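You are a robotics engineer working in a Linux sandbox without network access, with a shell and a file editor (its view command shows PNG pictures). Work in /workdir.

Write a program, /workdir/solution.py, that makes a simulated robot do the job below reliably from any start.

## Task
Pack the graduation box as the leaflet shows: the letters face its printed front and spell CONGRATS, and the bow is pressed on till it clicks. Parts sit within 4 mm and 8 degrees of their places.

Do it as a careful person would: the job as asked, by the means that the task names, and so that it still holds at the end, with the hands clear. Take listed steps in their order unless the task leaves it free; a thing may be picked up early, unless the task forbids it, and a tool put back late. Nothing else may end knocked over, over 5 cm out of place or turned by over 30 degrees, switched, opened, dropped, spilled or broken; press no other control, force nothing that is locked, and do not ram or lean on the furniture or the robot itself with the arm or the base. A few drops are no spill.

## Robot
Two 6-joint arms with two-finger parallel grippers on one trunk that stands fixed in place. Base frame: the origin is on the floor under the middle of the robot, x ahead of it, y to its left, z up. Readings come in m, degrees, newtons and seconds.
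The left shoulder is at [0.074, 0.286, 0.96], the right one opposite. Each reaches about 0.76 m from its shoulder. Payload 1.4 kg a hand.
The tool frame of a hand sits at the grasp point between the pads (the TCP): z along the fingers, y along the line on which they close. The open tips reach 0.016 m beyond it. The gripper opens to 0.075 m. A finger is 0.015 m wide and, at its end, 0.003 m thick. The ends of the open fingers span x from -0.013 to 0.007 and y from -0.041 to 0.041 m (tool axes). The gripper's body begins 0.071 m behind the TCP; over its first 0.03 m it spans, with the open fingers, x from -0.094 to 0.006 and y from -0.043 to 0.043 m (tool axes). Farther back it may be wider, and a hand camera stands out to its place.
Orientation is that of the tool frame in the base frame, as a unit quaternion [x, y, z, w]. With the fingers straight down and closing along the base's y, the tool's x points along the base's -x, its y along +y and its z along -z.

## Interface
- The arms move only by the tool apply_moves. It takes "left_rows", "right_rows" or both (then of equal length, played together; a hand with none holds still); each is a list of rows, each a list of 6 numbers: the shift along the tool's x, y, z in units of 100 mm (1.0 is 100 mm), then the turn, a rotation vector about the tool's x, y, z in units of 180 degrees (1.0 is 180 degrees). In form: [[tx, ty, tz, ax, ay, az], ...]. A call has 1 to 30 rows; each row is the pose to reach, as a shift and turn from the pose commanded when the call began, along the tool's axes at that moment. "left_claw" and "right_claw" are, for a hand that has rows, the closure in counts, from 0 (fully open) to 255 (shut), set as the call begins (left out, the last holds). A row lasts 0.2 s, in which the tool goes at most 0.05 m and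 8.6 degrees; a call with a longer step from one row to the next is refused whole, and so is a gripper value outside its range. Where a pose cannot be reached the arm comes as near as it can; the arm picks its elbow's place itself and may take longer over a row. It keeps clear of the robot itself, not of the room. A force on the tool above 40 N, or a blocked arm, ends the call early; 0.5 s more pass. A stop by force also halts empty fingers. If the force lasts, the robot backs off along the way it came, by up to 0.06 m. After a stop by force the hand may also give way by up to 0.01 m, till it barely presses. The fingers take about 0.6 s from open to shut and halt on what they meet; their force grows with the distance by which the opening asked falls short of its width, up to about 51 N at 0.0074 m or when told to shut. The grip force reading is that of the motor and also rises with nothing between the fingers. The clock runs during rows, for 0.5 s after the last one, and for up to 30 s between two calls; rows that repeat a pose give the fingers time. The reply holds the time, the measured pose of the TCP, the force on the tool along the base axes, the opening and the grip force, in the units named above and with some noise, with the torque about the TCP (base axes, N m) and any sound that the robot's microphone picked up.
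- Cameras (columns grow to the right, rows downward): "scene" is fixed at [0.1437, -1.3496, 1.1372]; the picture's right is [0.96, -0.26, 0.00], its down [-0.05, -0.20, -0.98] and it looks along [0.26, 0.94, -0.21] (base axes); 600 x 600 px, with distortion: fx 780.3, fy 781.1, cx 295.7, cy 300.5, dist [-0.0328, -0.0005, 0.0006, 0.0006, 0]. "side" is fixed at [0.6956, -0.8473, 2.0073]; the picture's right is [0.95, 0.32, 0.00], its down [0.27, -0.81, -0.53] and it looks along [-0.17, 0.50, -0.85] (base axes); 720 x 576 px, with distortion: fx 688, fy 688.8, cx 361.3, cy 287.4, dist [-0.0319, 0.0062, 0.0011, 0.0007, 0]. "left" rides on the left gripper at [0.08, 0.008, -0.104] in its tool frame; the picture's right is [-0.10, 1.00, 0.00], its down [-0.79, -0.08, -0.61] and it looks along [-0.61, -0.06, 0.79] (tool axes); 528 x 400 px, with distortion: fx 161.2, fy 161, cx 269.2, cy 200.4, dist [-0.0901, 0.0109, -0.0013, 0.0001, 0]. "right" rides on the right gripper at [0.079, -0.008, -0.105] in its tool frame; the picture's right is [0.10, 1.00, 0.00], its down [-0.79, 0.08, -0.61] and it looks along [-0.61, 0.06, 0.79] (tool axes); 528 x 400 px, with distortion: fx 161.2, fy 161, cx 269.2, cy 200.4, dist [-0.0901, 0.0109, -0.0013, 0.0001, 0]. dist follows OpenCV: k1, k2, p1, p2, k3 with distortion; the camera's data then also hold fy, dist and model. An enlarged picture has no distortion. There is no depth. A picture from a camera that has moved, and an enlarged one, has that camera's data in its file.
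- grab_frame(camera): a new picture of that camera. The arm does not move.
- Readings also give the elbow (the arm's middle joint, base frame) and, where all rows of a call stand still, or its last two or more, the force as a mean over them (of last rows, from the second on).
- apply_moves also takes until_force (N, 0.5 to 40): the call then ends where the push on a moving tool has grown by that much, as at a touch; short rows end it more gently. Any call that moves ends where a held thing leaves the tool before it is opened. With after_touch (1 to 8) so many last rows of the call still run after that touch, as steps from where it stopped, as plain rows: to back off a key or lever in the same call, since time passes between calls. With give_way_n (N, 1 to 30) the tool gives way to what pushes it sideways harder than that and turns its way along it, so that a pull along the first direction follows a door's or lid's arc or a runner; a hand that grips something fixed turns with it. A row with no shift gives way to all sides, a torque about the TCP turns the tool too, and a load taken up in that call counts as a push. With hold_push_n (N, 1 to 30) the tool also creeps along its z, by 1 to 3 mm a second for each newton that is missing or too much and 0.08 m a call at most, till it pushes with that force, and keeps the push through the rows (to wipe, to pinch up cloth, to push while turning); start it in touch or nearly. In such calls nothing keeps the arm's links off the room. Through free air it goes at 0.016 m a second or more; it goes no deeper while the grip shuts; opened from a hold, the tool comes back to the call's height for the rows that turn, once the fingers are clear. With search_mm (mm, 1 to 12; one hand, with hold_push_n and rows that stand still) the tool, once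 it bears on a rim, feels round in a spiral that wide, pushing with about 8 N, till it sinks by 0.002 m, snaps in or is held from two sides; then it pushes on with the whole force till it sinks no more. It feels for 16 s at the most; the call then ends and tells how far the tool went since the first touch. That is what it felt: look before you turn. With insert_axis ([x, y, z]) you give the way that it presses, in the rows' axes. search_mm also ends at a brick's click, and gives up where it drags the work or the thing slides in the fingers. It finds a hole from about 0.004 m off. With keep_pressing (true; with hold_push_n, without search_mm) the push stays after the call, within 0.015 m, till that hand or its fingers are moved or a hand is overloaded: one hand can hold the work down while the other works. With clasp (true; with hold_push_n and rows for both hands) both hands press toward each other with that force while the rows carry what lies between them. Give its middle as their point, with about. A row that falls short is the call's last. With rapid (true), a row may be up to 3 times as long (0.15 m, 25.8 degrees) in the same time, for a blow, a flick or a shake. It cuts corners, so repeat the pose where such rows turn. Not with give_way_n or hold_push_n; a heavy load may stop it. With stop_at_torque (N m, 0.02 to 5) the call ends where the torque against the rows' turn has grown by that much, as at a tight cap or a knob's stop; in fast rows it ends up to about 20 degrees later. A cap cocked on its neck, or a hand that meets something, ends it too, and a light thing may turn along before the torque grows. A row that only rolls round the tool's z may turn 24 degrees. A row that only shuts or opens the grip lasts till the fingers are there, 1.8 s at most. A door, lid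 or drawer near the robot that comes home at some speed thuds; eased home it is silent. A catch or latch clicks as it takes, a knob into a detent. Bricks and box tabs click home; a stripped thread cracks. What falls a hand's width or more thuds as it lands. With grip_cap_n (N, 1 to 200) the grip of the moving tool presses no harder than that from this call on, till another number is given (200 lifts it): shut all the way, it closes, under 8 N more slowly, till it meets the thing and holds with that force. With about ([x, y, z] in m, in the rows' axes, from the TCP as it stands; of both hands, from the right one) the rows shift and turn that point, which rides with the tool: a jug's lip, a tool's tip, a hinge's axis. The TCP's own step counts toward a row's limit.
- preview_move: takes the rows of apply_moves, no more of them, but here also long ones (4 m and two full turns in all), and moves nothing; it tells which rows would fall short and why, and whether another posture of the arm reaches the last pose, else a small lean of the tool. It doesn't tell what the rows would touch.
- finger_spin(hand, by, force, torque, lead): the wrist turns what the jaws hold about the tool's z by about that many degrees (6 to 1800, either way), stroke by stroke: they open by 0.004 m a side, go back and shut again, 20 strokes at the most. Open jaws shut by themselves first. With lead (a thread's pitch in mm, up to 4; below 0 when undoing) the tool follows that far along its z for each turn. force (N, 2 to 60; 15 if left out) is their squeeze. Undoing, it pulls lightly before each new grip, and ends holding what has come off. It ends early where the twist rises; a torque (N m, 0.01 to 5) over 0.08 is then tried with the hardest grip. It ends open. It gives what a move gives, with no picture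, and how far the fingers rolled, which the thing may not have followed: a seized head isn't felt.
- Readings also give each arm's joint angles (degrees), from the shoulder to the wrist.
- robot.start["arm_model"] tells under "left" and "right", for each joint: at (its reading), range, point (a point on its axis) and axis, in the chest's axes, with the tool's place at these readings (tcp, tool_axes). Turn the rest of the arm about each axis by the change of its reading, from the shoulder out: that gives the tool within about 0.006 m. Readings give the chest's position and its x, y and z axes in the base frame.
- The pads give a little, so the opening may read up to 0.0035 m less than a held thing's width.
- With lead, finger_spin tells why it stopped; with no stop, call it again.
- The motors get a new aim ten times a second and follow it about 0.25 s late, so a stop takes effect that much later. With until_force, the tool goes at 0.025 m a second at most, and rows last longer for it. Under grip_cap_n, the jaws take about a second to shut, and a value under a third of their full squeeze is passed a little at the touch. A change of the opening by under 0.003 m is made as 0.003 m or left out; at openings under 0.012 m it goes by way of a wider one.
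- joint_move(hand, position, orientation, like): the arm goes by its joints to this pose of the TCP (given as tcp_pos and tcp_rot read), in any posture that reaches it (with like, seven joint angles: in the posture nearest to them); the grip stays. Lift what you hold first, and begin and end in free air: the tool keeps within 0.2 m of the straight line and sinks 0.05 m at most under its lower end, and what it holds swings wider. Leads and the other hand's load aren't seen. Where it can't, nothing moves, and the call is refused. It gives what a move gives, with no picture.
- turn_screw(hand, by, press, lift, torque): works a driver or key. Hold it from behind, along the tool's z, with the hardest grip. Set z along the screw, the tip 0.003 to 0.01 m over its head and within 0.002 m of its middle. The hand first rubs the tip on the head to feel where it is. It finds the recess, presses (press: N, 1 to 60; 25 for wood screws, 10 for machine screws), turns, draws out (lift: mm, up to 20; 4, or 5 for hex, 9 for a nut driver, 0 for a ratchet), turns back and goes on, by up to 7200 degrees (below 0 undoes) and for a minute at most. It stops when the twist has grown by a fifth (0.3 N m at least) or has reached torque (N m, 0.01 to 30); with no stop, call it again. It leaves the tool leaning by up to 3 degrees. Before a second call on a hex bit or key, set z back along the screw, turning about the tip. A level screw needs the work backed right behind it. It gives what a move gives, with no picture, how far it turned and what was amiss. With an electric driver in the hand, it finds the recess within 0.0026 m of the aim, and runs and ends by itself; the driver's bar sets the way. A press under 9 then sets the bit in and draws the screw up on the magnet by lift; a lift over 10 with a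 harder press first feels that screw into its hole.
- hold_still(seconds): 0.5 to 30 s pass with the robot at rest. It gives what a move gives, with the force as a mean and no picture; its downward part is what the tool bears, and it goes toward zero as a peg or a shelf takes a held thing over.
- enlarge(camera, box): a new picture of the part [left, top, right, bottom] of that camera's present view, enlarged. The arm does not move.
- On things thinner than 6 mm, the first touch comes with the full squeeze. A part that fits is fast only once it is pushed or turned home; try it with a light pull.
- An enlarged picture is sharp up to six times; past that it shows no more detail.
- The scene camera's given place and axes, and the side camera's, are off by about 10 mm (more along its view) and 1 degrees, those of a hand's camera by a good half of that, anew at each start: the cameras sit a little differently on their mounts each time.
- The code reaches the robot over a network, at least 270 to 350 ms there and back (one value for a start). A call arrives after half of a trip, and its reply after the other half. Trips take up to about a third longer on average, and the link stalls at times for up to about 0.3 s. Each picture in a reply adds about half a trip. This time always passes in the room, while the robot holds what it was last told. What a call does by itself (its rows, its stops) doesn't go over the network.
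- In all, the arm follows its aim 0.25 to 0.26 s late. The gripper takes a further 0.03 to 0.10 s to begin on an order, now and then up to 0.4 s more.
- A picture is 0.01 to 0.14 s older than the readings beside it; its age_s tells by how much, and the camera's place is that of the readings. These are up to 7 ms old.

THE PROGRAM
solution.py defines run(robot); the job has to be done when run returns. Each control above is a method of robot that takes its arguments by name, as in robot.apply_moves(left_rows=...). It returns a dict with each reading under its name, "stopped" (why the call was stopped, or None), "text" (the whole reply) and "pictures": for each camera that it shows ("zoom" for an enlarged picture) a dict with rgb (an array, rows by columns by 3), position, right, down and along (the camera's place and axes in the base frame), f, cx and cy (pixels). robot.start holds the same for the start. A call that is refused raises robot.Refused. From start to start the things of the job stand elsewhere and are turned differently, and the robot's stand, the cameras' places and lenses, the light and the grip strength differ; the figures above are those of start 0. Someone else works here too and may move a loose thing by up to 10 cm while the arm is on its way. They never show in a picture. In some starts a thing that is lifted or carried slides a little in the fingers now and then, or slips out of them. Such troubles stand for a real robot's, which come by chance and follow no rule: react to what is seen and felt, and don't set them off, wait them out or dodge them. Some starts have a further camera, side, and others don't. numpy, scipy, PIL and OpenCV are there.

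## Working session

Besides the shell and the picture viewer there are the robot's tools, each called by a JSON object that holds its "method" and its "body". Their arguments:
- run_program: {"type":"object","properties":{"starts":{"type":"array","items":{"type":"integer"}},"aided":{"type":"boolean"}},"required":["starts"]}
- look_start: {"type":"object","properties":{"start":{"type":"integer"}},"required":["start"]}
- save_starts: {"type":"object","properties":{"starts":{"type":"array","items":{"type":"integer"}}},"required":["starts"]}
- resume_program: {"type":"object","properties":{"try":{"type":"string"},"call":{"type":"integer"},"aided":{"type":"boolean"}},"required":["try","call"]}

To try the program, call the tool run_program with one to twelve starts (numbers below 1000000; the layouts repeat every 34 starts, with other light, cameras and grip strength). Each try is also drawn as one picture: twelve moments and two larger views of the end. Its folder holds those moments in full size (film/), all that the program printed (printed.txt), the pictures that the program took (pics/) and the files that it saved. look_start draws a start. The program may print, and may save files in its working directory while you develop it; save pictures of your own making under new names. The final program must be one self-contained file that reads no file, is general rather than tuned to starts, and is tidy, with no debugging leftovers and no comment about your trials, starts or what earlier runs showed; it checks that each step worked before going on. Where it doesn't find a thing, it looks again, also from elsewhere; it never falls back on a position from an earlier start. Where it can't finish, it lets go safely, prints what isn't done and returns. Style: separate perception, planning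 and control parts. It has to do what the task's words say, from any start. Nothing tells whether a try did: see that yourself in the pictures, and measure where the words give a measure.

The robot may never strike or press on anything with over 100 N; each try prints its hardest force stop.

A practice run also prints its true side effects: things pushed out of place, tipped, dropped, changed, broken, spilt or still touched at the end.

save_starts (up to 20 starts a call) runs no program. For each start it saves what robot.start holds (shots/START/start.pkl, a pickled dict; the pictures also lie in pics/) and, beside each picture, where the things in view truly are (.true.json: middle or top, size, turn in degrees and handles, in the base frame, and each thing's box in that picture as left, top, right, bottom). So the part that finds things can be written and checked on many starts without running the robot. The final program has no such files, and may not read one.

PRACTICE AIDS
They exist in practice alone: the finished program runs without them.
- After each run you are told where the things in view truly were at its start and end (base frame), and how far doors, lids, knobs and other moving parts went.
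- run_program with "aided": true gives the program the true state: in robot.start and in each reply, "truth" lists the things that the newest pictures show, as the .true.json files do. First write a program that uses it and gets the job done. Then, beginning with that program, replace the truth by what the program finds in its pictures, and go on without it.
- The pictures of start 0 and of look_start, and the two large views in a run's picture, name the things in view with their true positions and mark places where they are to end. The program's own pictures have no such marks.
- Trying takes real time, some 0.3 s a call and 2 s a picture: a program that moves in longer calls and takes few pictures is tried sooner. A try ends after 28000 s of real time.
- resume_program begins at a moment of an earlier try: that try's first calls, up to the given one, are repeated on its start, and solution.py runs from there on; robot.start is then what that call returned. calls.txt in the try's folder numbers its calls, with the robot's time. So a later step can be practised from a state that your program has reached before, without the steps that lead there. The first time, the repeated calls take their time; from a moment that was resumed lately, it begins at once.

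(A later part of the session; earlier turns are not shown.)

```bash
cd /workdir && cat src/55_moves.py src/60_control.py
```

```text
# ======================================================================================
# Planning: grasps, moves and paths
# ======================================================================================

HOVER = 0.04
PRESSING_FORCES = range(4, 32, 3)
TILTS = np.r_[np.arange(4, 53, 4), 54, 56, 58, 62, 66] * DEG


def twists(shape):
    return turn(Z, np.arange(shape.symmetry) * 2 * np.pi / shape.symmetry)


def grasps(shape):
    """The hand's poses in the part's frame, for each turn of its symmetry and each way to hold it."""
    grip = shape.grip
    x, y, azimuth, _ = np.repeat(grip.spots, len(TILTS), 0).T
    hands = tool_pose(np.c_[x, y, 0 * x] * shape.unit, azimuth, np.resize(TILTS, len(x))) @ shift(*-PAD)
    hands[:, 2, 3] += np.maximum(grip.height * shape.unit, grip.floor * shape.unit - carry(hands, TIP)[:, 2])
    return twists(shape)[:, None] @ hands


def opening(shape):
    return min(FULL_GAP, shape.grip.width * shape.unit + 2 * shape.grip.slack * MM)


def closure(shape):
    """Soft parts are squashed by a set amount only, since the capped force overshoots at times."""
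    return max(0, shape.grip.width * shape.unit - shape.grip.squash * MM) if shape.grip.squash else 0


def letting_go(shape):
    return opening(shape) - 6 * MM


def awkwardness(model, hands):
    """How badly the arm stands at these poses; infinite out of reach."""
    joints = model.joints(hands, 2)
    margin = np.minimum(joints - JOINT_LOW, JOINT_HIGH - joints).min(-1)
    radial = model.azimuth(origin(hands))
    swing = np.abs(wrap(np.arctan2(-hands[..., 0, 1], hands[..., 1, 1]) - radial))
    cost = ((np.pi - lean(hands)) / (40 * DEG)) ** 2 + (swing / (60 * DEG)) ** 2 + 2 * ramp(margin, 8 * DEG, 0) ** 2
    cost += 5 * ramp(joints[..., 2], 80 * DEG, JOINT_LOW[2]) ** 2 + 3 * ramp(model.sign * radial, 55 * DEG, 85 * DEG)
    return np.where((margin > 0) & (swing < 85 * DEG) & (np.abs(radial) < 85 * DEG), cost, np.inf)


def crowding(hands, gap, obstacles, table):
    """How close the hand comes to things at these poses; infinite where it would touch them."""
    centres, radii = hand_balls(gap)
    points = carry(hands, centres)
    near = [thing for thing in obstacles if length(origin(hands) - thing.middle).min(initial=1) < thing.shape.radius + 0.2]
    gaps = np.array([(distance - radii).min(-1) for distance in [points[..., 2] - table] + [thing.distance(points) for thing in near]])
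    return np.where(gaps.min(0) > MM, np.sum(4 * ramp(gaps, 10 * MM, 0) ** 3, 0), np.inf)


@dataclass
class Seat:
    """A part's place: a point of its base, how deep it goes in there, and the thing that it lines up with."""

    base: Thing
    point: np.ndarray
    depth: float
    guide: Thing

    @classmethod
    def on_table(cls, pose):
        spot = Thing("table", None, pose)
        return cls(spot, np.zeros(3), 0.01, spot)

    @property
    def pose(self):
        return upright(*carry(self.base.pose, self.point), heading(self.guide.pose))

    def holds(self, thing):
        miss = inverse(self.pose) @ thing.pose
        turned = thing.shape.symmetry <= 2 and abs(wrap(heading(miss), np.pi)) > 6 * DEG or lean(miss) > 2.5 * DEG
        return length(origin(miss)[:2]) < 4.5 * MM + thing.shape.wobble * thing.shape.pivot * MM and abs(miss[2, 3]) < 4 * MM and not turned


@dataclass
class Move:
    """The arm that is to move a thing, and the pose of its hand in the thing's frame."""

    side: str
    grasp: np.ndarray
    cost: float


class Planner:
    def __init__(self, scene, models):
        self.scene, self.models = scene, models

    def hand_costs(self, side, hands, gap, thing):
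        model = self.models[side]
        cost = awkwardness(model, hands) + 0.2 * awkwardness(model, shift(z=0.6 * HOVER) @ hands)
        within = np.isfinite(cost)
        cost[within] += crowding(hands[within], gap, self.scene.others(thing), self.scene.table)
        return cost

    def costs(self, thing, pose, gap):
        """For each arm, each turn and each grasp, the cost of having the thing at that pose."""
        hands = pose @ grasps(thing.shape)
        clear = Thing(thing.name, thing.shape, pose).distance(carry(hands[0], CAMERA)) > CAMERA_RADIUS + 4 * MM
        own = np.where(clear, np.repeat(thing.shape.grip.spots, len(TILTS), 0)[:, 3], np.inf)
        return np.array([own + self.hand_costs(side, hands, gap, thing) for side in self.models])

    def taking(self, thing, pose):
        return self.costs(thing, pose, opening(thing.shape))

    def putting(self, thing, pose):
        costs = self.costs(thing, pose, letting_go(thing.shape))
        return costs + thing.shape.snug * 12 * ramp(np.resize(TILTS, costs.shape[-1]), 36 * DEG, 56 * DEG)

    def cheapest(self, thing, costs):
        arm, twist, style = np.unravel_index(np.argmin(costs), costs.shape)
        return Move(list(self.models)[arm], grasps(thing.shape)[twist, style], costs.min())

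    def best_move(self, thing, taking, putting):
        return self.cheapest(thing, taking + putting.min(1, keepdims=True))

    def transfer(self, thing, goal):
        return self.best_move(thing, self.taking(thing, thing.pose), self.putting(thing, goal))

    def drag(self, thing, goal):
        """A move along the table that keeps one grasp all the way."""
        return self.cheapest(thing, np.mean([self.taking(thing, pose) for pose in slide(thing.pose, goal, 4)], 0))

    def attitude(self, side, thing, hold, goal):
        """How to turn and tip a thing at its goal, as it lies in the hand, so that the arm stands well."""
        axis = np.r_[inverse(hold)[:2, 1], 0]
        shares = np.linspace(-1, 1, 5)
        attitudes = twists(thing.shape)[:, None] @ screw(np.outer(shares * thing.shape.most_lean, np.r_[0, 0, 0, axis]))
        cost = self.hand_costs(side, goal @ attitudes @ inverse(hold), letting_go(thing.shape), thing) + 3 * np.abs(shares)
        return attitudes[np.unravel_index(np.argmin(cost), cost.shape)] if np.isfinite(cost.min()) else None

    def pressing(self, thing):
        """The arm that is to press on top of the thing with shut fingers, and the pose of its hand."""
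        top, choices = carry(thing.pose, [0, 0, thing.shape.height]), []
        for side, model in self.models.items():
            hands = tool_pose(top, model.azimuth(top), TILTS) @ shift(*-TIP)
            choices += zip(self.hand_costs(side, hands, 0, thing), itertools.repeat(side), hands)
        return min(choices, key=lambda choice: choice[0])[1:]

    def room(self, shape, poses, obstacles):
        """At each pose, the least distance from the part's footprint to the table's edge and to the obstacles."""
        rims = carry(poses, shape.footprint)
        edge = depth_in(self.scene.outline, rims[..., :2])
        return np.min([edge] + [thing.beside(rims) for thing in obstacles], 0).min(-1)

    def free_places(self, thing, reserved=(), count=24):
        """Places to set the thing down, those first that are handy for an arm and near to it."""
        yaws = [0] if thing.shape.symmetry > 2 else np.arange(0, 180, 30) * DEG
        x, y, yaw = lattice(np.arange(0.25, 0.7, 0.03), np.arange(-0.66, 0.67, 0.03), yaws).T
        poses = upright(x, y, self.scene.table, yaw)
        room = self.room(thing.shape, poses, self.scene.others(thing) + list(reserved))
        handy = np.min([np.abs(length(np.c_[x, y] - model.base[:2]) - 0.38) for model in self.models.values()], 0)
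        order = np.argsort(handy + 0.3 * apart(poses, thing.pose) - 2 * np.minimum(room, 0.05))
        return poses[order[room[order] > 0.02][:count]]

    def stopover(self, thing, goal=None, reserved=()):
        """The best place to set the thing down on its way to the goal, the move there, and the cost of both moves."""
        taking = self.taking(thing, thing.pose)
        putting = np.zeros(taking.shape) if goal is None else self.putting(thing, goal)
        best = None, None, np.inf
        for place in self.free_places(thing, reserved):
            there = self.taking(thing, place)
            move = self.best_move(thing, taking, there)
            cost = move.cost + self.best_move(thing, there, putting).cost
            if cost < best[2]:
                best = place, move, cost
        return best

    def tow(self, insert, goal):
        """How to draw the insert nearer with shut fingers in a hole: the arm, the hand's path and where it ends."""
        side = min(self.models, key=lambda side: length(self.models[side].base - insert.middle))
        model, putting, best = self.models[side], self.putting(insert, goal), (np.inf, None, None)
        holes = carry(insert.pose, np.c_[SLOTS, np.full(len(SLOTS), 3)] * insert.shape.unit)
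        swings, tilts = np.meshgrid(np.array([-20, 0, 20]) * DEG, TILTS, indexing="ij")
        for hole, slant in itertools.product(holes[np.argsort(length(holes - model.base))[:4]], np.arange(-60, 61, 20) * DEG):
            way = -turn(Z, model.azimuth(hole) + slant)[:3, 0]
            tips = hole + np.arange(0, 0.17, 0.02)[:, None] * way
            hands = tool_pose(tips[:, None, None], model.azimuth(tips)[:, None, None] + swings, tilts) @ shift(*-TIP)
            costs = self.hand_costs(side, hands, 0, insert)
            for count, pose in enumerate(trail(insert.pose, tips + 0.022 * way, 0.012), 2):
                worst = costs[:count].min(2).max(0)
                if not np.isfinite(worst.min()) or self.room(insert.shape, pose, self.scene.others(insert)) < 0:
                    break
                taking = self.taking(insert, pose)
                cost = 0.5 * worst.min() + min(taking.min(), 15) + min(self.best_move(insert, taking, putting).cost, 12)
                cost += 20 * max(length(origin(pose) - model.base), 0.6)
                if cost < best[0]:
                    chosen = np.argmin(worst)
                    best = cost, hands[np.arange(count), chosen, costs[:count, chosen].argmin(1)], pose
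        if best[1] is None:
            raise Trouble("the insert is out of reach")
        return side, *best[1:]

    def swept(self, thing, goal):
        return [Thing(thing.name, thing.shape, pose) for pose in slide(thing.pose, goal, 7)]

    def in_the_way(self, thing, goal):
        swept = self.swept(thing, goal)
        return [other for other in self.scene.cakes + [self.scene.bow]
                if min(part.beside(other.middle) for part in swept) < other.shape.radius + 0.02]

    def packing_cost(self, poses):
        """How awkward the corner slots are to fill, with the box at each of these poses."""
        scene, cost = self.scene, 0
        for side, shape, height in (("left", scene.cakes[0].shape, 4), ("right", scene.picks[0].shape, 20)):
            hands = grasps(shape)[::max(1, shape.symmetry // 8)].reshape(-1, 4, 4)
            for x, y in (SLOTS[0], SLOTS[3], SLOTS[4], SLOTS[7]):
                slots = poses @ shift(x * shape.unit, y * shape.unit, height * shape.unit)
                cost = cost + np.minimum(awkwardness(self.models[side], slots[:, None] @ hands).min(1), 12)
        return cost

    def packing_places(self):
        """Places for the box, the best first: handy for both arms, with little to clear away."""
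        scene, box = self.scene, self.scene.box
        x, y, yaw = lattice(np.arange(-0.2, 0.01, 0.02), np.arange(-0.09, 0.1, 0.03), np.arange(-20, 31, 10) * DEG).T
        poses = upright(*(origin(box.pose) + np.c_[x, y, 0 * x]).T, heading(box.pose) + yaw)
        fixed = [scene.rack, scene.insert, scene.lid]
        room = np.min([self.room(box.shape, pose, fixed) for pose in slide(box.pose, poses, 5)[1:]], 0)
        poses = np.r_[[box.pose], poses[room > 0.02]]
        cost = self.packing_cost(poses) + 4 * (np.arange(len(poses)) > 0)
        cost += [1.0 * len(self.in_the_way(box, pose)) for pose in poses]
        return poses[np.argsort(cost)], np.sort(cost)


def slide(first, last, count):
    """Poses from one upright pose to another."""
    share = np.linspace(0, 1, count).reshape((-1,) + (1,) * (np.ndim(last) - 2))
    points = origin(first) + share[..., None] * (origin(last) - origin(first))
    return upright(*np.moveaxis(points, -1, 0), heading(first) + share * wrap(heading(last) - heading(first)))


def trail(pose, hooks, play, gyration=0.085):
    """The poses of a flat thing that a hook with some play draws along a line of points."""
    point = carry(inverse(pose), hooks[0])
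    for hook in hooks[1:] - play * unit_length(hooks[1] - hooks[0]):
        lever = np.cross([0, 0, 1], carry(pose, point) - origin(pose)) / gyration
        step = np.linalg.solve(np.eye(3) + np.outer(lever, lever), hook - carry(pose, point))
        pose = upright(*origin(pose) + step, heading(pose) + lever @ step / gyration)
        yield pose


def blend(first, last, shares=np.linspace(0, 1, 16)):
    """Poses along the straight line from one to the other."""
    poses = first @ screw(shares[:, None] * unscrew(inverse(first) @ last))
    poses[:, :3, 3] = origin(first) + shares[:, None] * (origin(last) - origin(first))
    return poses


def swing(model, first, last, dip):
    """Poses from one to the other that go round the arm's base, drawn in by the dip at half way."""
    time = np.linspace(0, 1, 32)
    shares = time - (dip > 0) * 0.9 * np.sin(2 * np.pi * time) / (2 * np.pi)
    planes = shift(*model.base) @ turn(Z, np.interp(shares, [0, 1], model.azimuth(origin(np.array([first, last])))))
    local = blend(inverse(planes[0]) @ first, inverse(planes[-1]) @ last, shares)
    local[:, 0, 3] -= np.clip(local[:, 0, 3] - 0.3, 0, dip * np.sin(np.pi * time))
    return planes @ local


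def bent(joints, least):
    """Draws the hand towards the shoulder as far as is needed to keep the elbow bent."""
    return joints + np.maximum(least - joints[..., 2:3], 0) * [0, -0.49, 1, -0.51, 0, 0]


def within_reach(model, poses, least_bend):
    return model.forward(bent(model.backward(poses), least_bend))


def route(scene, model, first, last, gap, load=None):
    """The way up and the way across, as low as is safe with that load and high without one."""
    centres, radii = hand_balls(gap)
    if load:
        centres = np.r_[centres, carry(inverse(first) @ load.pose, load.shape.footprint)]
        radii = np.r_[radii, np.full(len(centres) - len(radii), 5 * MM + 0.15 * load.shape.radius)]
    bends = np.clip(model.backward(np.array([first, last]))[:, 2], 30 * DEG, 45 * DEG)
    lowest, ways = max(first[2, 3], last[2, 3], 0 if load else scene.table + 0.135), []
    for height in lowest + np.arange(0, 0.17, 0.015):
        up, down = (within_reach(model, blend(end, shift(z=height - end[2, 3]) @ end), bend) for end, bend in zip((first, last), bends))
        for dip in (0, 0.06, 0.12):
            across = within_reach(model, swing(model, up[-1], down[-1], dip), np.linspace(*bends, 32)[:, None])
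            points = carry(across, centres)
            room = min((thing.distance(points) - radii).min() - thing.shape.berth for thing in scene.others(load))
            if room > 0:
                return up, across
            ways.append((room, up, across))
    return max(ways, key=lambda way: way[0])[1:]


# ======================================================================================
# Control
# ======================================================================================

class Friction:
    """How far a joint's command has to run ahead of the joint, refined from every free move."""

    def __init__(self):
        self.learned = np.zeros((2, 6))
        self.count = np.zeros((2, 6))

    @staticmethod
    def lag(joints, direction):
        band = np.array([0.3, 0.45 + 0.12 * abs(gravity_load(joints)[0]), 1.1, 1.3, 1.05, 1.05]) * DEG
        return np.array([0, -0.3, -0.3, 0, 0, 0]) * DEG + direction * band

    def lead(self, joints, direction):
        back, forth = self.learned
        return self.lag(joints, direction) + (forth + back) / 2 + direction * (forth - back) / 2

    def learn(self, direction, miss):
        for joint in np.flatnonzero(direction):
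            index = (int(direction[joint] > 0), joint)
            self.count[index] += 1
            self.learned[index] += np.clip(miss[joint], -DEG, DEG) * max(1 / (self.count[index] + 1), 0.15)


class Arm:
    """Moves one arm along paths of joint angles and works its gripper."""

    EASING = np.array([0, 0.6, 0.7, 0.6, 0, 0])
    STIFFNESS = np.array([80, 80, 80, 10, 10, 10])

    def __init__(self, robot, side):
        self.robot, self.side = robot, side
        self.model = Kinematics(side, robot.start["chest position"])
        self.friction, self.sounds = Friction(), ""
        self.note(robot.start)
        self.command, self.weight = self.motors.copy(), 0.0
        self.lag, self.miss, self.trim = np.zeros((3, 6))

    def note(self, reply):
        self.reply = reply
        self.reading = shift(*reply[self.side + "_tcp_pos"])
        self.reading[:3, :3] = Rotation.from_quat(reply[self.side + "_tcp_rot"]).as_matrix()
        self.motors = self.model.backward(self.reading)
        self.gap = reply[self.side + "_finger_gap"]
        self.sounds += str(reply.get("heard") or "")

    @property
    def clicked(self):
        """Whether a click was heard since the last grip."""
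        return "snap" in self.sounds or "click" in self.sounds

    @property
    def joints(self):
        return self.motors + self.model.play(self.lag)

    @property
    def pose(self):
        return self.model.hand(self.joints)

    def strides(self, first, second, metres, angle):
        """How many steps of that size lie between two sets of joint angles."""
        poses = self.model.forward(np.linspace(first, second, 9))
        steps = unscrew(inverse(poses[:-1]) @ poses[1:])
        return 8 * max(length(steps[:, :3]).max() / metres, length(steps[:, 3:]).max() / angle)

    def send(self, commands, **options):
        """Plays joint commands as rows. Returns why the robot stopped early, if it did."""
        rows = [self.command]
        for command in np.clip(commands, JOINT_LOW - 2 * DEG, JOINT_HIGH + 2 * DEG):
            count = int(self.strides(rows[-1], command, 0.046, 8 * DEG)) + 1
            rows += list(np.linspace(rows[-1], command, count + 1)[1:])
        for start in range(1, len(rows), 30):
            chunk = np.array(rows[start:start + 30])
            steps = unscrew(inverse(self.model.forward(self.command)) @ self.model.forward(chunk))
            options[self.side + "_rows"] = (steps / ([0.1] * 3 + [np.pi] * 3)).tolist()
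            self.note(self.robot.apply_moves(**options))
            short = next((key for key in self.reply if "out of reach" in key), None)
            if self.reply["stopped"] or short:
                self.lag = self.friction.lag(self.motors, 0)
                self.command, self.weight = self.motors + self.lag, max(self.weight, 0.0)
                if short:
                    self.anchor()
                return self.reply["stopped"] or short
            self.command = chunk[-1]
        return None

    def anchor(self):
        """States the present command outright: rows are relative, and a stop of either arm resets the commands."""
        self.trim = np.zeros(6)
        pose = self.model.forward(self.command)
        try:
            self.note(self.robot.joint_move(hand=self.side, position=origin(pose).tolist(),
                                            orientation=Rotation.from_matrix(pose[:3, :3]).as_quat().tolist(),
                                            like=np.insert(self.command / DEG, 2, 0).tolist()))
        except self.robot.Refused:
            pass

    def follow(self, path, free=True, **options):
        """Drives the joints through the path, each command leading its joint by the friction."""
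        easing = self.EASING * (self.friction.lag(self.joints, 0) - self.lag)
        commands, previous = [], self.joints
        direction, run = np.zeros(6), np.zeros(6)
        for joints in path:
            step = joints - previous
            moving = np.abs(step) > 1e-5
            run = np.where(moving & (np.sign(step) != direction), 0, run) + np.abs(step)
            direction = np.where(moving, np.sign(step), direction)
            lag = np.where(direction, self.friction.lag(joints, direction), self.lag + easing)
            leading = joints - self.model.play(lag) + self.friction.lead(joints, direction) + self.trim
            if self.weight:
                leading -= self.weight * self.sag(joints)
            commands.append(np.where(direction, leading, self.command + easing))
            previous = joints
        self.lag = lag
        stopped = self.send(commands + commands[-1:], **options)
        if free and not stopped:
            self.miss = path[-1] - self.joints
            self.friction.learn(direction * (run > 1.5 * DEG), self.miss)
        return stopped

    def aim_off(self):
        """Allows for the last free move's miss, till the arm travels on."""
        self.trim = np.clip(self.trim + 0.7 * self.miss, -2 * DEG, 2 * DEG)

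    def paced(self, waypoints, stride):
        """Rows from here through the joint angles that start and end gently."""
        waypoints = np.r_[[self.joints], np.clip(bent(np.array(waypoints), JOINT_LOW[2]), JOINT_LOW - 2 * DEG, JOINT_HIGH + 2 * DEG)]
        ends = np.cumsum([0] + [self.strides(a, b, stride, 6 * DEG) for a, b in zip(waypoints, waypoints[1:])])
        share = np.linspace(0, 1, int(1.4 * ends[-1]) + 3)[1:]
        share -= 0.7 * np.sin(2 * np.pi * share) / (2 * np.pi)
        return np.array([np.interp(share * ends[-1], ends, angles) for angles in waypoints.T]).T

    def travel(self, pose, stride=0.035, **options):
        return self.follow(self.paced([self.model.joints(pose)], stride), **options)

    def glide(self, poses, stride, **options):
        """Follows the poses, of which the first is about the present one."""
        joints = self.model.joints(poses)
        joints += (self.joints - joints[0]) * np.linspace(1, 0, len(joints))[:, None]
        return self.follow(self.paced(joints[1:], stride), **options)

    def rest(self):
        """Takes the lead off the joints, which would otherwise creep on."""
        self.follow([self.joints], free=False)

    def sag(self, joints):
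        """How far each joint gives way to one newton of weight at the fingertips."""
        return -self.model.jacobian(joints, TIP)[2] / self.STIFFNESS

    def bear(self, weight, rows=1):
        """Sets the commands against a weight in the hand. A negative one makes it press straight down."""
        last = self.command - (weight - self.weight) * self.sag(self.joints)
        self.weight = weight
        return self.send(list(np.linspace(self.command, last, rows + 1)[1:]) + [last] * 2)

    def jaws(self, gap):
        return {self.side + "_claw": int(np.clip(round(255 * (1 - gap / FULL_GAP)), 0, 255))}

    def open_to(self, gap):
        self.send([self.command] * 2, **self.jaws(gap))

    def grip(self, force, gap):
        self.sounds = ""
        self.send([self.command] * 2, grip_cap_n=force, **self.jaws(gap))
        if gap:
            self.send([self.command] * 4)
```

```bash
cd /workdir && cat src/65_hand.py src/70_job.py
```

```text
class Hand:
    """Takes things and puts them down with one arm, guided by its camera."""

    def __init__(self, arm, eye, planner):
        self.arm, self.eye, self.planner, self.scene = arm, eye, planner, planner.scene
        self.load = self.hold = self.usual_hold = None

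    def moved(self, stopped=None):
        thing = self.load
        if thing:
            thing.pose = self.arm.pose @ self.hold
            if self.arm.gap < 0.2 * thing.shape.grip.width * MM:
                self.lose_load()
        if stopped:
            raise Stopped(stopped)

    def lose_load(self):
        thing, self.load, self.arm.weight = self.load, None, 0.0
        thing.pose, thing.level = upright(*origin(thing.pose)[:2], self.scene.table, heading(thing.pose)), self.scene.table
        raise Lost(thing)

    def recover(self):
        """Gets clear after a stop and makes sure of the load."""
        self.rise(0.015)
        if self.load:
            self.check_hold()

    def glide(self, poses, stride=0.03, **options):
        self.moved(self.arm.glide(poses, stride, **options))

    def straight(self, pose, stride=0.008, **options):
        self.glide(blend(self.arm.pose, pose), stride, **options)

    def rise(self, height=HOVER):
        self.straight(shift(z=height) @ self.arm.pose, 0.01)

    def go_above(self, pose, **options):
        """Goes up and across to a place over the pose."""
        up, across = route(self.scene, self.arm.model, self.arm.pose, pose, self.arm.gap, self.load)
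        if up[-1, 2, 3] > up[0, 2, 3] + 5 * MM:
            self.glide(up, 0.02)
        self.arm.anchor()
        self.glide(across, **options)

    def park(self):
        self.go_above(radial_pose(self.arm.model, *PARKING))

    def look_at(self, *things, margin=0.015):
        corners = np.concatenate([carry(thing.pose, thing.shape.corners) for thing in things])
        return self.eye.look_at(corners + margin * unit_length(corners - corners.mean(0)))

    def locate(self, thing, reach, view=None, **limits):
        view = view or self.look_at(thing, margin=0.01 + reach)
        fit = self.scene.measure(thing, [view], reach, **limits)
        note("locate", thing, [view], fit)
        if fit.points < 30:
            return
        is_grazing = view.pose[2, 3] < thing.middle[2] + 0.08
        if fit.trust < thing.shape.least_support * (0.55 if is_grazing else 1) or apart(fit.pose, thing.pose) > 2 * reach:
            raise Lost(thing)
        if fit.support > thing.shape.usable_support:
            self.scene.accept(thing, fit)

    def look_over(self, spot, distance):
        self.go_above(overview_pose(self.arm.model, spot, distance), **self.arm.jaws(FULL_GAP))

    def search(self, thing):
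        """Looks for a thing round its last place, from one spot after another."""
        for x, y in SEARCH:
            spot = np.r_[origin(thing.pose)[:2] + [x, y], self.scene.table]
            self.look_over(spot, 0.32)
            for pose in self.scene.guesses(thing, self.eye.look_at(spot + circle(0.12 + thing.shape.radius, 0))):
                if self.scene.confirm(thing, pose, self.look_at(replace(thing, pose=pose), margin=0.025)):
                    return
        raise Trouble(f"the {thing.name} was not found again")

    def track(self, thing, target, reach):
        """Looks at the thing. Returns the hand's target, moved as the thing turned out to have moved."""
        before = thing.pose
        self.locate(thing, reach)
        is_round = thing.shape.symmetry > 2
        return (shift(*origin(thing.pose) - origin(before)) if is_round else thing.pose @ inverse(before)) @ target

    def reach_for(self, thing, target, gap):
        """Comes down to a target at the thing, looking at the thing on the way. Returns the target as last seen."""
        self.go_above(shift(z=HOVER) @ target, **self.arm.jaws(gap))
        target = self.track(thing, target, 14 * MM)
        for _ in range(3):
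            self.straight(shift(z=HOVER) @ target, 0.015)
            target = self.track(thing, target, 8 * MM)
            self.straight(shift(z=0.4 * HOVER) @ target)
            self.straight(target)
            note("down", thing, target, self.arm)
            self.arm.rest()
            target = self.track(thing, target, 6 * MM)
            if length(carry(self.arm.pose, PAD) - carry(target, PAD)) < 6.5 * MM:
                return target
            self.arm.aim_off()
        raise Stopped(f"the hand did not get to the {thing.name}")

    def take(self, thing, grasp):
        arm = self.arm
        target = self.reach_for(thing, thing.pose @ grasp, opening(thing.shape))
        arm.grip(thing.shape.grip.force, closure(thing.shape))
        note("gripped", thing, target, arm)
        centring = shift(y=-carry(inverse(arm.pose) @ target, PAD)[1])
        self.load, self.hold = thing, centring @ inverse(arm.pose) @ thing.pose
        self.usual_hold = self.hold
        self.moved()
        thing.base, arm.weight = None, thing.shape.grip.weight

    def check_hold(self):
        thing = self.load
        view = self.look_at(thing, margin=0.02)
        thing.pose = view.hand @ self.usual_hold
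        fit, has_slid = self.scene.measure_held(thing, view)
        note("hold", thing, [view], fit)
        if closure(thing.shape) and fit.support < thing.shape.least_support:
            self.lose_load()
        if fit.support > 0.8 * thing.shape.least_support:
            self.hold = inverse(view.hand) @ fit.pose
            if has_slid:
                self.usual_hold = self.hold
        self.moved()
        return view

    def misses(self, goal):
        """How far the load's foot is from where it should be; for a snug one, all round its rim."""
        rim = self.load.shape.footprint * self.load.shape.snug
        return carry(self.load.pose, rim) - carry(goal, rim)

    def line_up(self, seat):
        """Brings the load just above its seat. Returns its attitude there, or None if the arm cannot give it one."""
        thing, attitude, over = self.load, None, shift(z=seat.depth + 6 * MM)
        for attempt, tolerance in enumerate(np.array([0, 2.2, 2.2, 2.6, 3, 4]) * MM):
            if attempt < 2:
                attitude = self.planner.attitude(self.arm.side, thing, self.hold, seat.pose)
                if attitude is None:
                    return None
            target = over @ seat.pose @ attitude @ inverse(self.hold)
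            if attempt == 0:
                self.go_above(shift(z=0.02) @ target)
            else:
                if attempt > 1:
                    self.arm.aim_off()
                    self.straight(shift(z=0.02) @ target)
                self.straight(target)
                note("hover", thing, target, self.arm)
                self.arm.rest()
            self.check_hold()
            if seat.base.shape:
                self.locate(seat.base, 6 * MM if attempt else 14 * MM)
            miss = self.misses(over @ seat.pose @ attitude)
            note("miss", thing, miss, None)
            if length(miss[:, :2]).max() < tolerance * (1 if seat.base.shape else 5):
                return attitude
        return None

    def put(self, seat):
        """Sets the load into its seat. Returns whether it went in."""
        thing = self.load
        for _ in range(3):
            attitude = self.line_up(seat)
            if attitude is None:
                break
            self.straight(seat.pose @ attitude @ inverse(self.hold), free=False)
            note("seated", thing, seat.pose @ attitude @ inverse(self.hold), self.arm)
            self.arm.rest()
            view = self.check_hold()
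            if seat.base.shape and seat.base is not self.scene.box:
                self.locate(seat.base, 6 * MM, view)
            miss = self.misses(seat.pose @ attitude)
            note("miss", thing, miss, None)
            if miss[:, 2].max() < 0.45 * seat.depth and length(miss[0, :2]) < 8 * MM and lean(thing.pose) < 12 * DEG:
                self.release(seat.pose[2, 3], seat.base if seat.base.shape else None)
                if thing.base and not seat.holds(thing):
                    self.locate(thing.base, 8 * MM)
                    self.locate(thing, 7 * MM)
                return True
            self.rise(0.02)
        return False

    def release(self, level, base=None):
        thing = self.load
        if self.arm.weight:
            self.arm.bear(0)
        self.arm.open_to(letting_go(thing.shape))
        self.load, thing.level, thing.base, thing.is_askew = None, level, base, False
        thing.pose = upright(*origin(thing.pose)[:2], level, heading(thing.pose))
        self.rise()
        self.locate(thing, 7 * MM)

    def press(self, thing, target):
        """Presses on the thing with shut fingers, harder and harder till it clicks."""
        self.reach_for(thing, target, 0)
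        for force in PRESSING_FORCES:
            self.moved(self.arm.bear(-force, 3))
            if self.arm.clicked:
                break
        self.moved(self.arm.bear(0, 3))
        self.rise()
        self.locate(thing, 7 * MM)

    def drag(self, thing, grasp, step):
        base = thing.base
        self.take(thing, grasp)
        self.glide(slide(thing.pose, thing.pose @ step, 12) @ inverse(self.hold), 0.01, free=False)
        self.arm.rest()
        self.release(thing.level, base)

    def tow(self, thing, path, end):
        self.glide(self.reach_for(thing, path[0], 0) @ inverse(path[0]) @ path, 0.008, free=False)
        thing.pose = end
        self.straight(shift(*0.01 * unit_length(origin(path[0]) - origin(path[-1]))) @ self.arm.pose)
        self.rise()
        self.search(thing)


# ======================================================================================
# The job
# ======================================================================================

class Job:
    def __init__(self, robot):
        self.robot, self.active, self.seats, self.cakes = robot, None, {}, []
        self.arms = {side: Arm(robot, side) for side in ("left", "right")}
        self.eyes = {side: Eye(robot, arm) for side, arm in self.arms.items()}

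    def park(self, arm):
        arm.travel(radial_pose(arm.model, *PARKING), **arm.jaws(FULL_GAP))

    def calibrate(self):
        for arm in self.arms.values():
            self.park(arm)
        calibration = Calibration({side: arm.model for side, arm in self.arms.items()}, self.arms["left"].model.base[2] - 0.22)
        self.views, box_views = [], []
        for side, arm in self.arms.items():
            eye = self.eyes[side]
            for x, y in FIRST_LOOKS:
                arm.travel(overview_pose(arm.model, origin(calibration.box) + [x, y, 0]))
                if calibration.sight(side, eye.look()):
                    break
            else:
                raise Trouble("the box was not found")
            target, fingers = origin(calibration.box), []
            for index, pose in enumerate(viewing_poses(arm.model, target, target[2], 11)):
                arm.travel(pose, **arm.jaws((FULL_GAP, 0.03, 0.05)[index % 3]))
                view = eye.look_at(carry(calibration.box, rectangle(0.18, 0.12, 0)))
                if calibration.sight(side, view):
                    box_views.append(view)
                if index % 2:
                    fingers.append(eye.look(Eye.FINGERS))
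            calibration.sight_fingers(side, fingers)
            arm.anchor()
            for x, y in SURVEY[side]:
                spot = np.array([target[0] + x, y, target[2]])
                arm.travel(overview_pose(arm.model, spot), **arm.jaws(FULL_GAP))
                self.views.append(eye.look_at(spot + circle(0.23, 0)))
            self.park(arm)
        self.calibration = calibration
        for view in self.views + box_views:
            view.locate()
        box, shape = calibration.box, Box(calibration.scale)
        box = max((box, box @ turn(Z, np.pi)), key=lambda pose: np.median(shape.print_seen(box_views, pose) or [0.04]))
        self.scene = Scene(self.views, box, calibration.scale, self.robot.start["chest position"])
        self.planner = Planner(self.scene, calibration.models)
        self.hands = {side: Hand(self.arms[side], self.eyes[side], self.planner) for side in self.arms}

    def hand(self, side):
        """That hand, once the other has made room."""
        if self.active not in (None, side):
            self.hands[self.active].park()
        self.active = side
        return self.hands[side]

    def seat(self, base, x, y, z, depth):
        unit = base.shape.unit
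        return Seat(base, np.array([x, y, z]) * unit, depth * unit, self.scene.box)

    def persist(self, step, *arguments):
        """Repeats a step till it says that it is done, looking again for whatever it has lost."""
        troubles = []
        for _ in range(10):
            try:
                while troubles:
                    self.mend(troubles.pop())
                if step(*arguments):
                    return
            except (Lost, Stopped) as trouble:
                troubles.append(trouble)
        raise Trouble("a step kept failing")

    def mend(self, trouble):
        if isinstance(trouble, Stopped):
            self.hands[self.active].recover()
        else:
            note("lost", trouble.thing, None, None)
            free = [side for side, hand in self.hands.items() if not hand.load]
            self.hand(min(free, key=lambda side: length(self.arms[side].model.base - trouble.thing.middle))).search(self.scene.landmark(trouble.thing))

    def transfer(self, thing, move, seat):
        hand = self.hand(move.side)
        note("move", thing, move, None)
        hand.take(thing, move.grasp)
        hand.rise()
        self.unload(hand, seat)

    def unload(self, hand, seat):
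        """Puts the hand's load into the seat or, failing that, on the table."""
        if not hand.put(seat) and not any(hand.put(Seat.on_table(place)) for place in self.planner.free_places(hand.load)):
            raise Trouble(f"the {hand.load.name} could not be put down")

    def bring(self, thing, seat):
        """One move towards having the thing in its seat. Returns whether it is there."""
        for side, hand in self.hands.items():
            if hand.load:
                self.unload(self.hand(side), seat)
        if seat.holds(thing):
            return True
        move = self.planner.transfer(thing, seat.pose)
        place, first, cost = self.planner.stopover(thing, seat.pose) if move.cost > 10 else (None, None, np.inf)
        if thing is self.scene.insert and min(cost, move.cost) > 16:
            side, path, end = self.planner.tow(thing, seat.pose)
            self.hand(side).tow(thing, path, end)
        elif cost + 2 < move.cost:
            self.transfer(thing, first, Seat.on_table(place))
        elif np.isfinite(move.cost):
            self.transfer(thing, move, seat)
        else:
            raise Trouble(f"the {thing.name} is out of reach")
        note("result", thing, seat, None)
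        return seat.holds(thing)

    def draw_box(self, goal):
        """One move towards having the box at the goal. Returns whether it is there."""
        box = self.scene.box
        if apart(box.pose, goal) < 0.015 and abs(wrap(heading(box.pose) - heading(goal))) < 6 * DEG:
            return True
        for thing in self.planner.in_the_way(box, goal):
            place, move, _ = self.planner.stopover(thing, None, self.planner.swept(box, goal))
            if not move:
                raise Trouble(f"the {thing.name} is in the way")
            self.transfer(thing, move, Seat.on_table(place))
        move = self.planner.drag(box, goal)
        note("move", box, move, None)
        if not np.isfinite(move.cost):
            raise Trouble("the box is out of reach")
        self.hand(move.side).drag(box, move.grasp, inverse(box.pose) @ goal)
        return False

    def place(self, thing, seat):
        self.persist(self.bring, thing, seat)
        self.seats[thing], thing.base = seat, seat.base

    def crooked_letters(self):
        """Looks over the filled box. Returns the picks that stand badly, each with its place."""
        box, hand, crooked = self.scene.box, self.hands[self.active], []
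        hand.look_over(origin(box.pose), 0.28)
        hand.locate(box, 14 * MM)
        for (x, y), cake, pick in zip(SLOTS, self.cakes, self.scene.picks):
            view = hand.look_at(cake, pick)
            hand.locate(cake, 6 * MM, view, rise=0.1 * MM)
            hand.locate(pick, 5 * MM, view, rise=0.1 * MM)
            place = self.seat(box, x, y, Box.FLOOR + Cake.HOLE_FLOOR, 0).pose
            middle = origin(cake.pose) + (origin(pick.pose) - origin(cake.pose)) * Pick.HALF_WAY
            note("stand", pick, place, middle)
            if length((middle - origin(place))[:2]) > 3.2 * MM or abs(wrap(heading(pick.pose) - heading(place), np.pi)) > 4 * DEG:
                crooked.append((pick, place))
        return crooked

    def straighten_letters(self):
        for _ in range(2):
            crooked = self.crooked_letters()
            for pick, place in crooked:
                goal = alike(upright(*origin(place)[:2], pick.pose[2, 3], heading(place)), pick.pose)
                move = self.planner.drag(pick, goal)
                note("move", pick, move, None)
                if np.isfinite(move.cost):
                    self.hand(move.side).drag(pick, move.grasp, inverse(pick.pose) @ goal)
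            if not crooked:
                break
        return True

    def fasten(self, bow, seat):
        """One try at having the bow clicked home. Returns whether it is."""
        if not any(arm.clicked for arm in self.arms.values()):
            self.place(bow, seat)
        if not any(arm.clicked for arm in self.arms.values()):
            side, target = self.planner.pressing(bow)
            self.hand(side).press(bow, target)
        return any(arm.clicked for arm in self.arms.values())

    def pack(self):
        scene, box, cakes = self.scene, self.scene.box, self.cakes
        if not self.seats:
            self.persist(self.draw_box, self.planner.packing_places()[0][0])
            self.place(scene.insert, self.seat(box, 0, 0, Box.FLOOR, 20))
            box.shape.fill()
        for (x, y), flavour in list(zip(SLOTS, FLAVOURS))[len([c for c in cakes if c in self.seats]):]:
            seat = self.seat(box, x, y, Box.FLOOR, 13)
            choice = [cake for cake in scene.cakes if cake.name.startswith(flavour) and cake not in cakes]
            cake = min(choice, key=lambda cake: 0 if seat.holds(cake) else self.planner.transfer(cake, seat.pose).cost)
            self.place(cake, seat)
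            cakes.append(cake)
        for pick, cake in zip(scene.picks, cakes):
            if pick not in self.seats:
                self.place(pick, self.seat(cake, 0, 0, Cake.HOLE_FLOOR, 20))
        if box.shape.colour != "dark":
            self.persist(self.straighten_letters)
        box.shape.veil()
        if scene.lid not in self.seats:
            self.place(scene.lid, self.seat(box, 0, 0, Box.LEDGE, 20))
        self.persist(self.fasten, scene.bow, self.seat(scene.lid, 0, 0, Lid.TOP + 2, 14))
        self.hands[self.active].park()
```

```bash
cd /workdir && cat dev/wrap.py dev/x7.py dev/off.py dev/chk.py dev/o.sh dev/vv.py dev/ed.py; ls runs | tail -20; df -h /workdir | tail -1
```

```text
# ---------------- development wrapper ----------------
import pickle as _pk, time as _time, copy as _copy
class Spy:
    def __init__(s, robot):
        s._r = robot; s.start = robot.start; s.Refused = robot.Refused; s.n = 0; s.log = []
    def __getattr__(s, name):
        if name.startswith('__'): raise AttributeError(name)
        def call(**kw):
            s.n += 1
            r = getattr(s._r, name)(**kw)
            e = {k: v for k, v in r.items() if k != 'pictures'}
            if r.get('pictures'): e['cam'] = {k: v for k, v in r['pictures']['zoom'].items() if k != 'rgb'}
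            s.log.append((s.n, name, kw, e))
            extra = [l for l in r['text'].split('\n') if not l.startswith(('clock', 'left', 'right', 'chest'))] if name != 'enlarge' else []
            if r.get('stopped') or extra: print('  [%d] STOPPED %s' % (s.n, [x[:70] for x in extra]))
            if (r.get('stopped') or extra) and any(np.any(v) for k, v in kw.items() if 'rows' in k): _b.print('[%d] %s' % (s.n, str(r['stopped'] or extra).split(': ')[-1][:22]), end='; ')
            return r
        return call
class _P(_pk.Pickler):
    def persistent_id(s, o): return 'robot' if isinstance(o, Spy) else None
    def reducer_override(s, o):
        if isinstance(o, type) and o.__name__ in globals() and globals()[o.__name__] is o and o.__module__ == Spy.__module__:
            return eval, ("__import__('builtins')._G['%s']" % o.__name__,)
        if isinstance(o, View):
            d = dict(o.__dict__); d['rgb'] = None; d['colours'] = {}
            return object.__new__, (View,), d
        return NotImplemented
import builtins as _b; _b._G = globals()
def dump(o, name):
    with open(name, 'wb') as f: _P(f).dump(o)
def undump(name, robot=None):
    u = type('U', (_pk.Unpickler,), dict(persistent_load=lambda s, p: robot))(open(name, 'rb')); return u.load()
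VIEWS = []
_look = Eye.look
def _look2(self, box=Eye.WIDE):
    v = _look(self, box); v.call = self.robot.n; v.side = self.arm.side; v.white = (np.median(self.tints, 0) * self.level).astype(np.float32)
    c = _copy.copy(v); c.rgb = None; c.colours = {}; VIEWS.append(c); return v
Eye.look = _look2
MOVES = []
_follow = Arm.follow
def _follow2(self, path, free=True, **o):
    q0 = self.joints; r = _follow(self, path, free, **o)
    MOVES.append(dict(call=self.robot.n, side=self.side, q0=q0, goal=np.array(path[-1]), q=self.joints, cmd=self.command, free=free, stopped=r)); return r
Arm.follow = _follow2
def finish(spy):
    dump(dict(views=VIEWS, moves=MOVES, log=spy.log), 'log.pkl')
NOTES = []
def _truth(spy, thing):
    col = dict(zip(LETTERS, 'red orange yellow green teal blue purple pink'.split()))
    nm = col[thing.name[-1]] + ' letter' if thing.name.startswith('pick') else thing.name.replace(' cake', ' bite')
    T = [t for t in spy.log[-1][3].get('truth', []) if nm in t['name']]
    return min(T, key=lambda t: length(np.array(t['centre']) - thing.middle)) if T else None
def note(kind, thing, a, b):
    spy = _b._SPY; f = lambda v: ' '.join('%5.1f' % x for x in v)
    if isinstance(b, Fit):
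        d = unscrew(b.pose @ inverse(thing.pose)); d[:3] = origin(b.pose) - origin(thing.pose)
        t = _truth(spy, thing); e = ''
        if t: e = ' | truth ' + f((carry(b.pose, [0, 0, (t['foot_top_z'][1] - t['foot_top_z'][0]) / 2]) - t['centre']) / MM) + ' yaw %.1f' % (wrap(heading(b.pose) - t['yaw'] * DEG - np.pi / 2, np.pi / 4 if 'cake' in thing.name else np.pi) / DEG)
        NOTES.append(dict(kind=kind, name=thing.name, shape=thing.shape, before=thing.pose.copy(), fit=b, calls=[v.call for v in a], truth=t, blockers=[(o.shape, o.pose.copy()) for o in _b._JOB.scene.others(thing)]))
        print('[%d] %-7s %-10s sup %.2f n %3d d %s | %s%s' % (spy.n, kind, thing.name[:10], b.support, b.points, f(d[:3] / MM), f(d[3:] / DEG), e))
    elif kind == 'miss': print('[%d] miss    %-10s max %.1f z %s' % (spy.n, thing.name[:10], length(a[:, :2]).max() / MM, f([a[:, 2].min() / MM, a[:, 2].max() / MM]))); NOTES.append(dict(kind=kind, name=thing.name, call=spy.n, miss=a))
    elif kind == 'stand':
        t = _truth(spy, thing); B = _truth(spy, _b._JOB.scene.box); e = ''
        if t and B: e = 'truth ' + f(carry(inverse(upright(*B['centre'], B['yaw'] * DEG)), t['centre'])[:2] / MM - np.array(SLOTS[LETTERS.index(thing.name[-1])]) * max(B['size']) / .278) + ' tilt %d' % t['tilt']
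        print('[%d] stand   %-10s %s yaw %.1f %s' % (spy.n, thing.name, f(carry(inverse(a), b)[:2] / MM), wrap(heading(thing.pose) - heading(a), np.pi) / DEG, e))
    elif kind == 'lost': print('[%d] LOST %s' % (spy.n, thing.name)); _b.print('[%d] lost %s' % (spy.n, thing.name), end='; ')
    elif kind == 'move': print('==', thing.name, a.side, 'tilt %d cost %.1f' % (round((np.pi - lean(a.grasp)) / DEG), a.cost))
    elif kind == 'result':
        m = inverse(a.pose) @ thing.pose; print('[%d] result  %-10s %s yaw %.1f %s' % (spy.n, thing.name[:10], f(origin(m) / MM), wrap(heading(m), np.pi) / DEG, a.holds(thing))); snapshot(spy, _b._JOB)
    else:
        p = PAD; az = b.model.azimuth(origin(a)); d = turn(Z, -az)[:3, :3] @ (carry(b.pose, p) - carry(a, p)); r = turn(Z, -az)[:3, :3] @ unscrew(b.pose @ inverse(a))[3:]
        NOTES.append(dict(kind=kind, name=thing.name, d=d, r=r, call=spy.n, joints=b.joints, gap=b.gap))
        print('[%d] %-7s %-10s err %s | %s gap %.1f grip %.1f F %s J3 %d' % (spy.n, kind, thing.name[:10], f(d / MM), f(r / DEG), b.gap / MM, b.reply[b.side + '_gripper_force'], f(b.reply[b.side + '_force']), b.joints[2] / DEG))
def finish(spy):
    dump(dict(views=VIEWS, moves=MOVES, log=spy.log, notes=NOTES), 'log.pkl')
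def snapshot(spy, job):
    dump(job, 'job%d.pkl' % spy.n)
_LINES = []
def print(*a):
    _LINES.append(' '.join(map(str, a))); open('out.txt', 'a').write(_LINES[-1] + '\n')
def resume(robot):
    """Continues from a snapshot if this is a resumed try."""
    spy = _b._SPY = Spy(robot); np.set_printoptions(precision=1, suppress=True, linewidth=170)
    if robot.start['clock'] > 1:
        import io, base64, zlib
        u = type('U', (_pk.Unpickler,), dict(persistent_load=lambda s, p: spy))(io.BytesIO(zlib.decompress(base64.b85decode(SNAP)))); job = u.load(); spy.n = SNAP_N
        for arm in job.arms.values(): arm.note(robot.start); arm.__dict__.setdefault('weight', 0.0)
        _b._JOB = job
        for t in job.scene.things: t.shape.__init__(t.shape.unit / MM, *([t.name[-1], t.shape.colour] if isinstance(t.shape, Pick) else []))
    else:
        job = _b._JOB = Job(spy); job.calibrate(); snapshot(spy, job)
    return spy, job
def run(robot):
    import traceback
    try: spy, job = resume(robot); job.pack()
    except Trouble as e: _b.print('TROUBLE', e)
    except Exception as e: print(traceback.format_exc()); _b.print('CRASH', repr(e)[:100])
    finally: finish(_b._SPY)
# offline helpers: loads the current sources and a run's views
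import glob,os,sys,numpy as np,cv2,copy,time
exec(''.join(open(f).read() for f in sorted(glob.glob('/workdir/src/[0-8]*.py')))+open('/workdir/dev/wrap.py').read())
sys.path.insert(0,'/workdir/dev'); os.system('/workdir/dev/keep.sh')
from grid import grid
from tr import truth
np.set_printoptions(precision=3,suppress=True,linewidth=170)
def rundir(n,st): return '/workdir/runs/%03d_start%d'%(n,st)
class Run:
    def __init__(s,n,st):
        s.d=rundir(n,st); s.st=st; L=undump(s.d+'/log.pkl'); s.views={v.call:v for v in L['views']}; s.moves=L['moves']; s.log=L['log']; s.notes=L.get('notes')
        s.files=sorted([f for f in glob.glob(s.d.replace('/runs/','/keep/')+'/*_zoom.png')],key=lambda f:int(os.path.basename(f).split('_')[0]))
        s.files=dict(zip(sorted(s.views),s.files[-len(s.views):]))
        s.job=undump(s.d+'/job.pkl') if os.path.exists(s.d+'/job.pkl') else None
    def view(s,call,recal=False):
        v=copy.copy(s.views[call]); v.raw=cv2.imread(s.files[call])
        v.rgb=cv2.GaussianBlur(np.minimum(v.raw[...,::-1]/v.white,255/v.white.max()).astype(np.float32),(0,0),0.7); v.colours={}
        if recal: v.model=s.job.arms[v.side].model; v.locate()
        return v
def overlay(v,items,up=1.2,label=None):
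    im=cv2.resize(v.raw,None,fx=up,fy=up,interpolation=cv2.INTER_CUBIC)
    for it in items:
        shape,pose=it[:2]; col=it[2] if len(it)>2 else (0,0,255)
        for p,n,c in (visible_contour(v,shape,pose,()) if hasattr(shape,'contour') else [(shape,0,0)]):
            for q in v.project(carry(pose,p))[0]:
                if abs(q).max()<3000: cv2.circle(im,tuple(np.round((q+0.5)*up*4-2).astype(int)),3,col,-1,cv2.LINE_AA,2)
    cv2.putText(im,label or '%d %s'%(v.call,v.side),(3,14),0,0.5,(0,255,255),1)
    return im
def show(ims,cols=3,w=634,h=479): grid(ims,'/workdir/dev/g.png',cols,w,h)
SETS=sorted([(22,15),(22,17),(22,3),(22,14),(21,1),(21,7)]+[(24,i) for i in (0,2,4,5,6,8,9,10,11,12)],key=lambda x:x[1])
def survey(n,st):
    R=Run(n,st); return R,[R.view(v.call,True) for v in R.job.views],R.job.calibration
def survey(n,st):
    R=Run(n,st); f=sorted(glob.glob(R.d+'/job*.pkl'),key=os.path.getmtime)[0]; R.job=undump(f); return R,[R.view(v.call,True) for v in R.job.views],R.job.calibration
del print
# chk.py run : end state of all its starts from the truth, and a digest
from off import *
import re
def judge(T):
    P=lambda t: upright(*t['centre'],t['yaw']*DEG)
    B=[t for t in T if 'box' in t['name']][0]; s=max(B['size'])/.278; z0=B['foot_top_z'][0]; I=inverse(upright(*B['centre'][:2],z0,B['yaw']*DEG)); out=[]; bad=[]
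    cols='red orange yellow green teal blue'.split(); w={}
    for t in T:
        p=carry(I,t['centre'])/MM; n=t['name']; y=abs(wrap((t['yaw']-B['yaw'])*DEG,np.pi))/DEG
        if 'insert' in n: k,g='ins',[0,0,21*s]
        elif 'cake' in n:
            i=np.argmin(length(np.array(SLOTS)*s-p[:2])); k,g,y='cake',np.r_[SLOTS[i],23.7]*s,0
            if not n.startswith(FLAVOURS[i]): bad.append('flavour')
        elif 'pick' in n: k,g='pick',np.r_[SLOTS[cols.index(n.split()[0])],50.7]*s
        else: continue
        e=length(p-g); w.setdefault(k,[]).append((e,y,t.get('tilt',0)))
        if e>4 or y>8 or t.get('tilt',0)>5: bad.append('%s %.1f/%d/%d'%(n[:6],e,y,t.get('tilt',0)))
    return 's %.3f '%s+' '.join('%s %.1f/%d'%(k,*np.max(v,0)[:2]) for k,v in w.items())+(' BAD '+','.join(bad[:3]) if bad else '')
if __name__=='__main__':
  for n in sys.argv[1:]:
    for d in sorted(glob.glob('/workdir/runs/%03d_*'%int(n)),key=lambda d:int(d.split('start')[1])):
        L=undump(d+'/log.pkl')['log']; T={}
        full=[e[3]['truth'] for e in L if len(e[3].get('truth',[]))>=16]
        o=open(d+'/out.txt').read() if os.path.exists(d+'/out.txt') else ''
        print(d.split('_')[-1],'calls',len(L),'moves',o.count('\n=='),'fails',re.findall(r'\[(\d+)\] result.*False',o),'snap' in o,judge(full[-1]) if full else '')
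#!/bin/bash
# o.sh run start from to
awk -v a=$3 -v b=$4 '{ if (match($0,/\[[0-9]+\]/)) n=substr($0,RSTART+1,RLENGTH-2)+0; if (n>=a && n<=b) print }' /workdir/runs/$(printf %03d $1)_start$2/out.txt | sed -E 's/ +/ /g; s/stopped in row//; s/; the comma.*//' | cut -c1-${5:-120}
# vv.py run cols start:call ... : overlays of noted fits, found edge points green, missing red
from off import *
n=int(sys.argv[1]); cols=int(sys.argv[2]); up=1.2 if cols<4 else 0.9; ims=[]; Rs={}
for a in sys.argv[3:]:
    st,c=map(int,a.split(':')); R=Rs[st]=Rs.get(st) or Run(n,st)
    ns=[x for x in R.notes if 'calls' in x and x['calls'][-1]==c]; v=R.view(c); items=[]; lab=a
    for x in ns[-1:]:
        pose=x['fit'].pose; bl=[Thing('',s,p) for s,p in x['blockers']]; lab+=' %s %.2f %.2f'%(x['kind'],x['fit'].support,getattr(x['fit'],'weakest',0))
        if isinstance(x['shape'],Box) and not any(isinstance(b.shape,Lid) and apart(b.pose,pose)<0.1 for b in bl): x['shape']=Box(x['shape'].unit/MM)
        for p,nn,col in visible_contour(v,x['shape'],pose,bl):
            px,d=v.project(carry(pose,p)); e,f=find_edges(v,col,px,nn,max(2.5,MM*v.focal/d.mean())); f&=length(e-px)<2*(0.35+v.focal/d*MM/6)
            items+=[(p[f],pose,(0,255,0)),(p[~f],pose,(0,0,255))]
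    ims.append(overlay(v,items,up,lab))
show(ims,cols,int(528*up),int(400*up))

def sub(p, *pairs):
    p='/workdir/src/'+p if '/' not in p else p
    s=open(p).read()
    for a,b in pairs:
        assert s.count(a)==1, (p,a,s.count(a))
        s=s.replace(a,b)
    open(p,'w').write(s)
def cut(p,a,b,new):
    p='/workdir/src/'+p if '/' not in p else p
    s=open(p).read(); i=s.index(a); j=s.index(b,i+1) if b else len(s)
    open(p,'w').write(s[:i]+new+s[j:])
044_start1
044_start15
044_start3
044_start5
044_start6
044_start7
044_start8
044_start9
045_start3
046_start3
047_start3
048_start1
048_start10
048_start11
048_start14
048_start2
048_start3
048_start5
048_start8
049_start3
/dev/vda        252G  6.2G   75G   8% /
```

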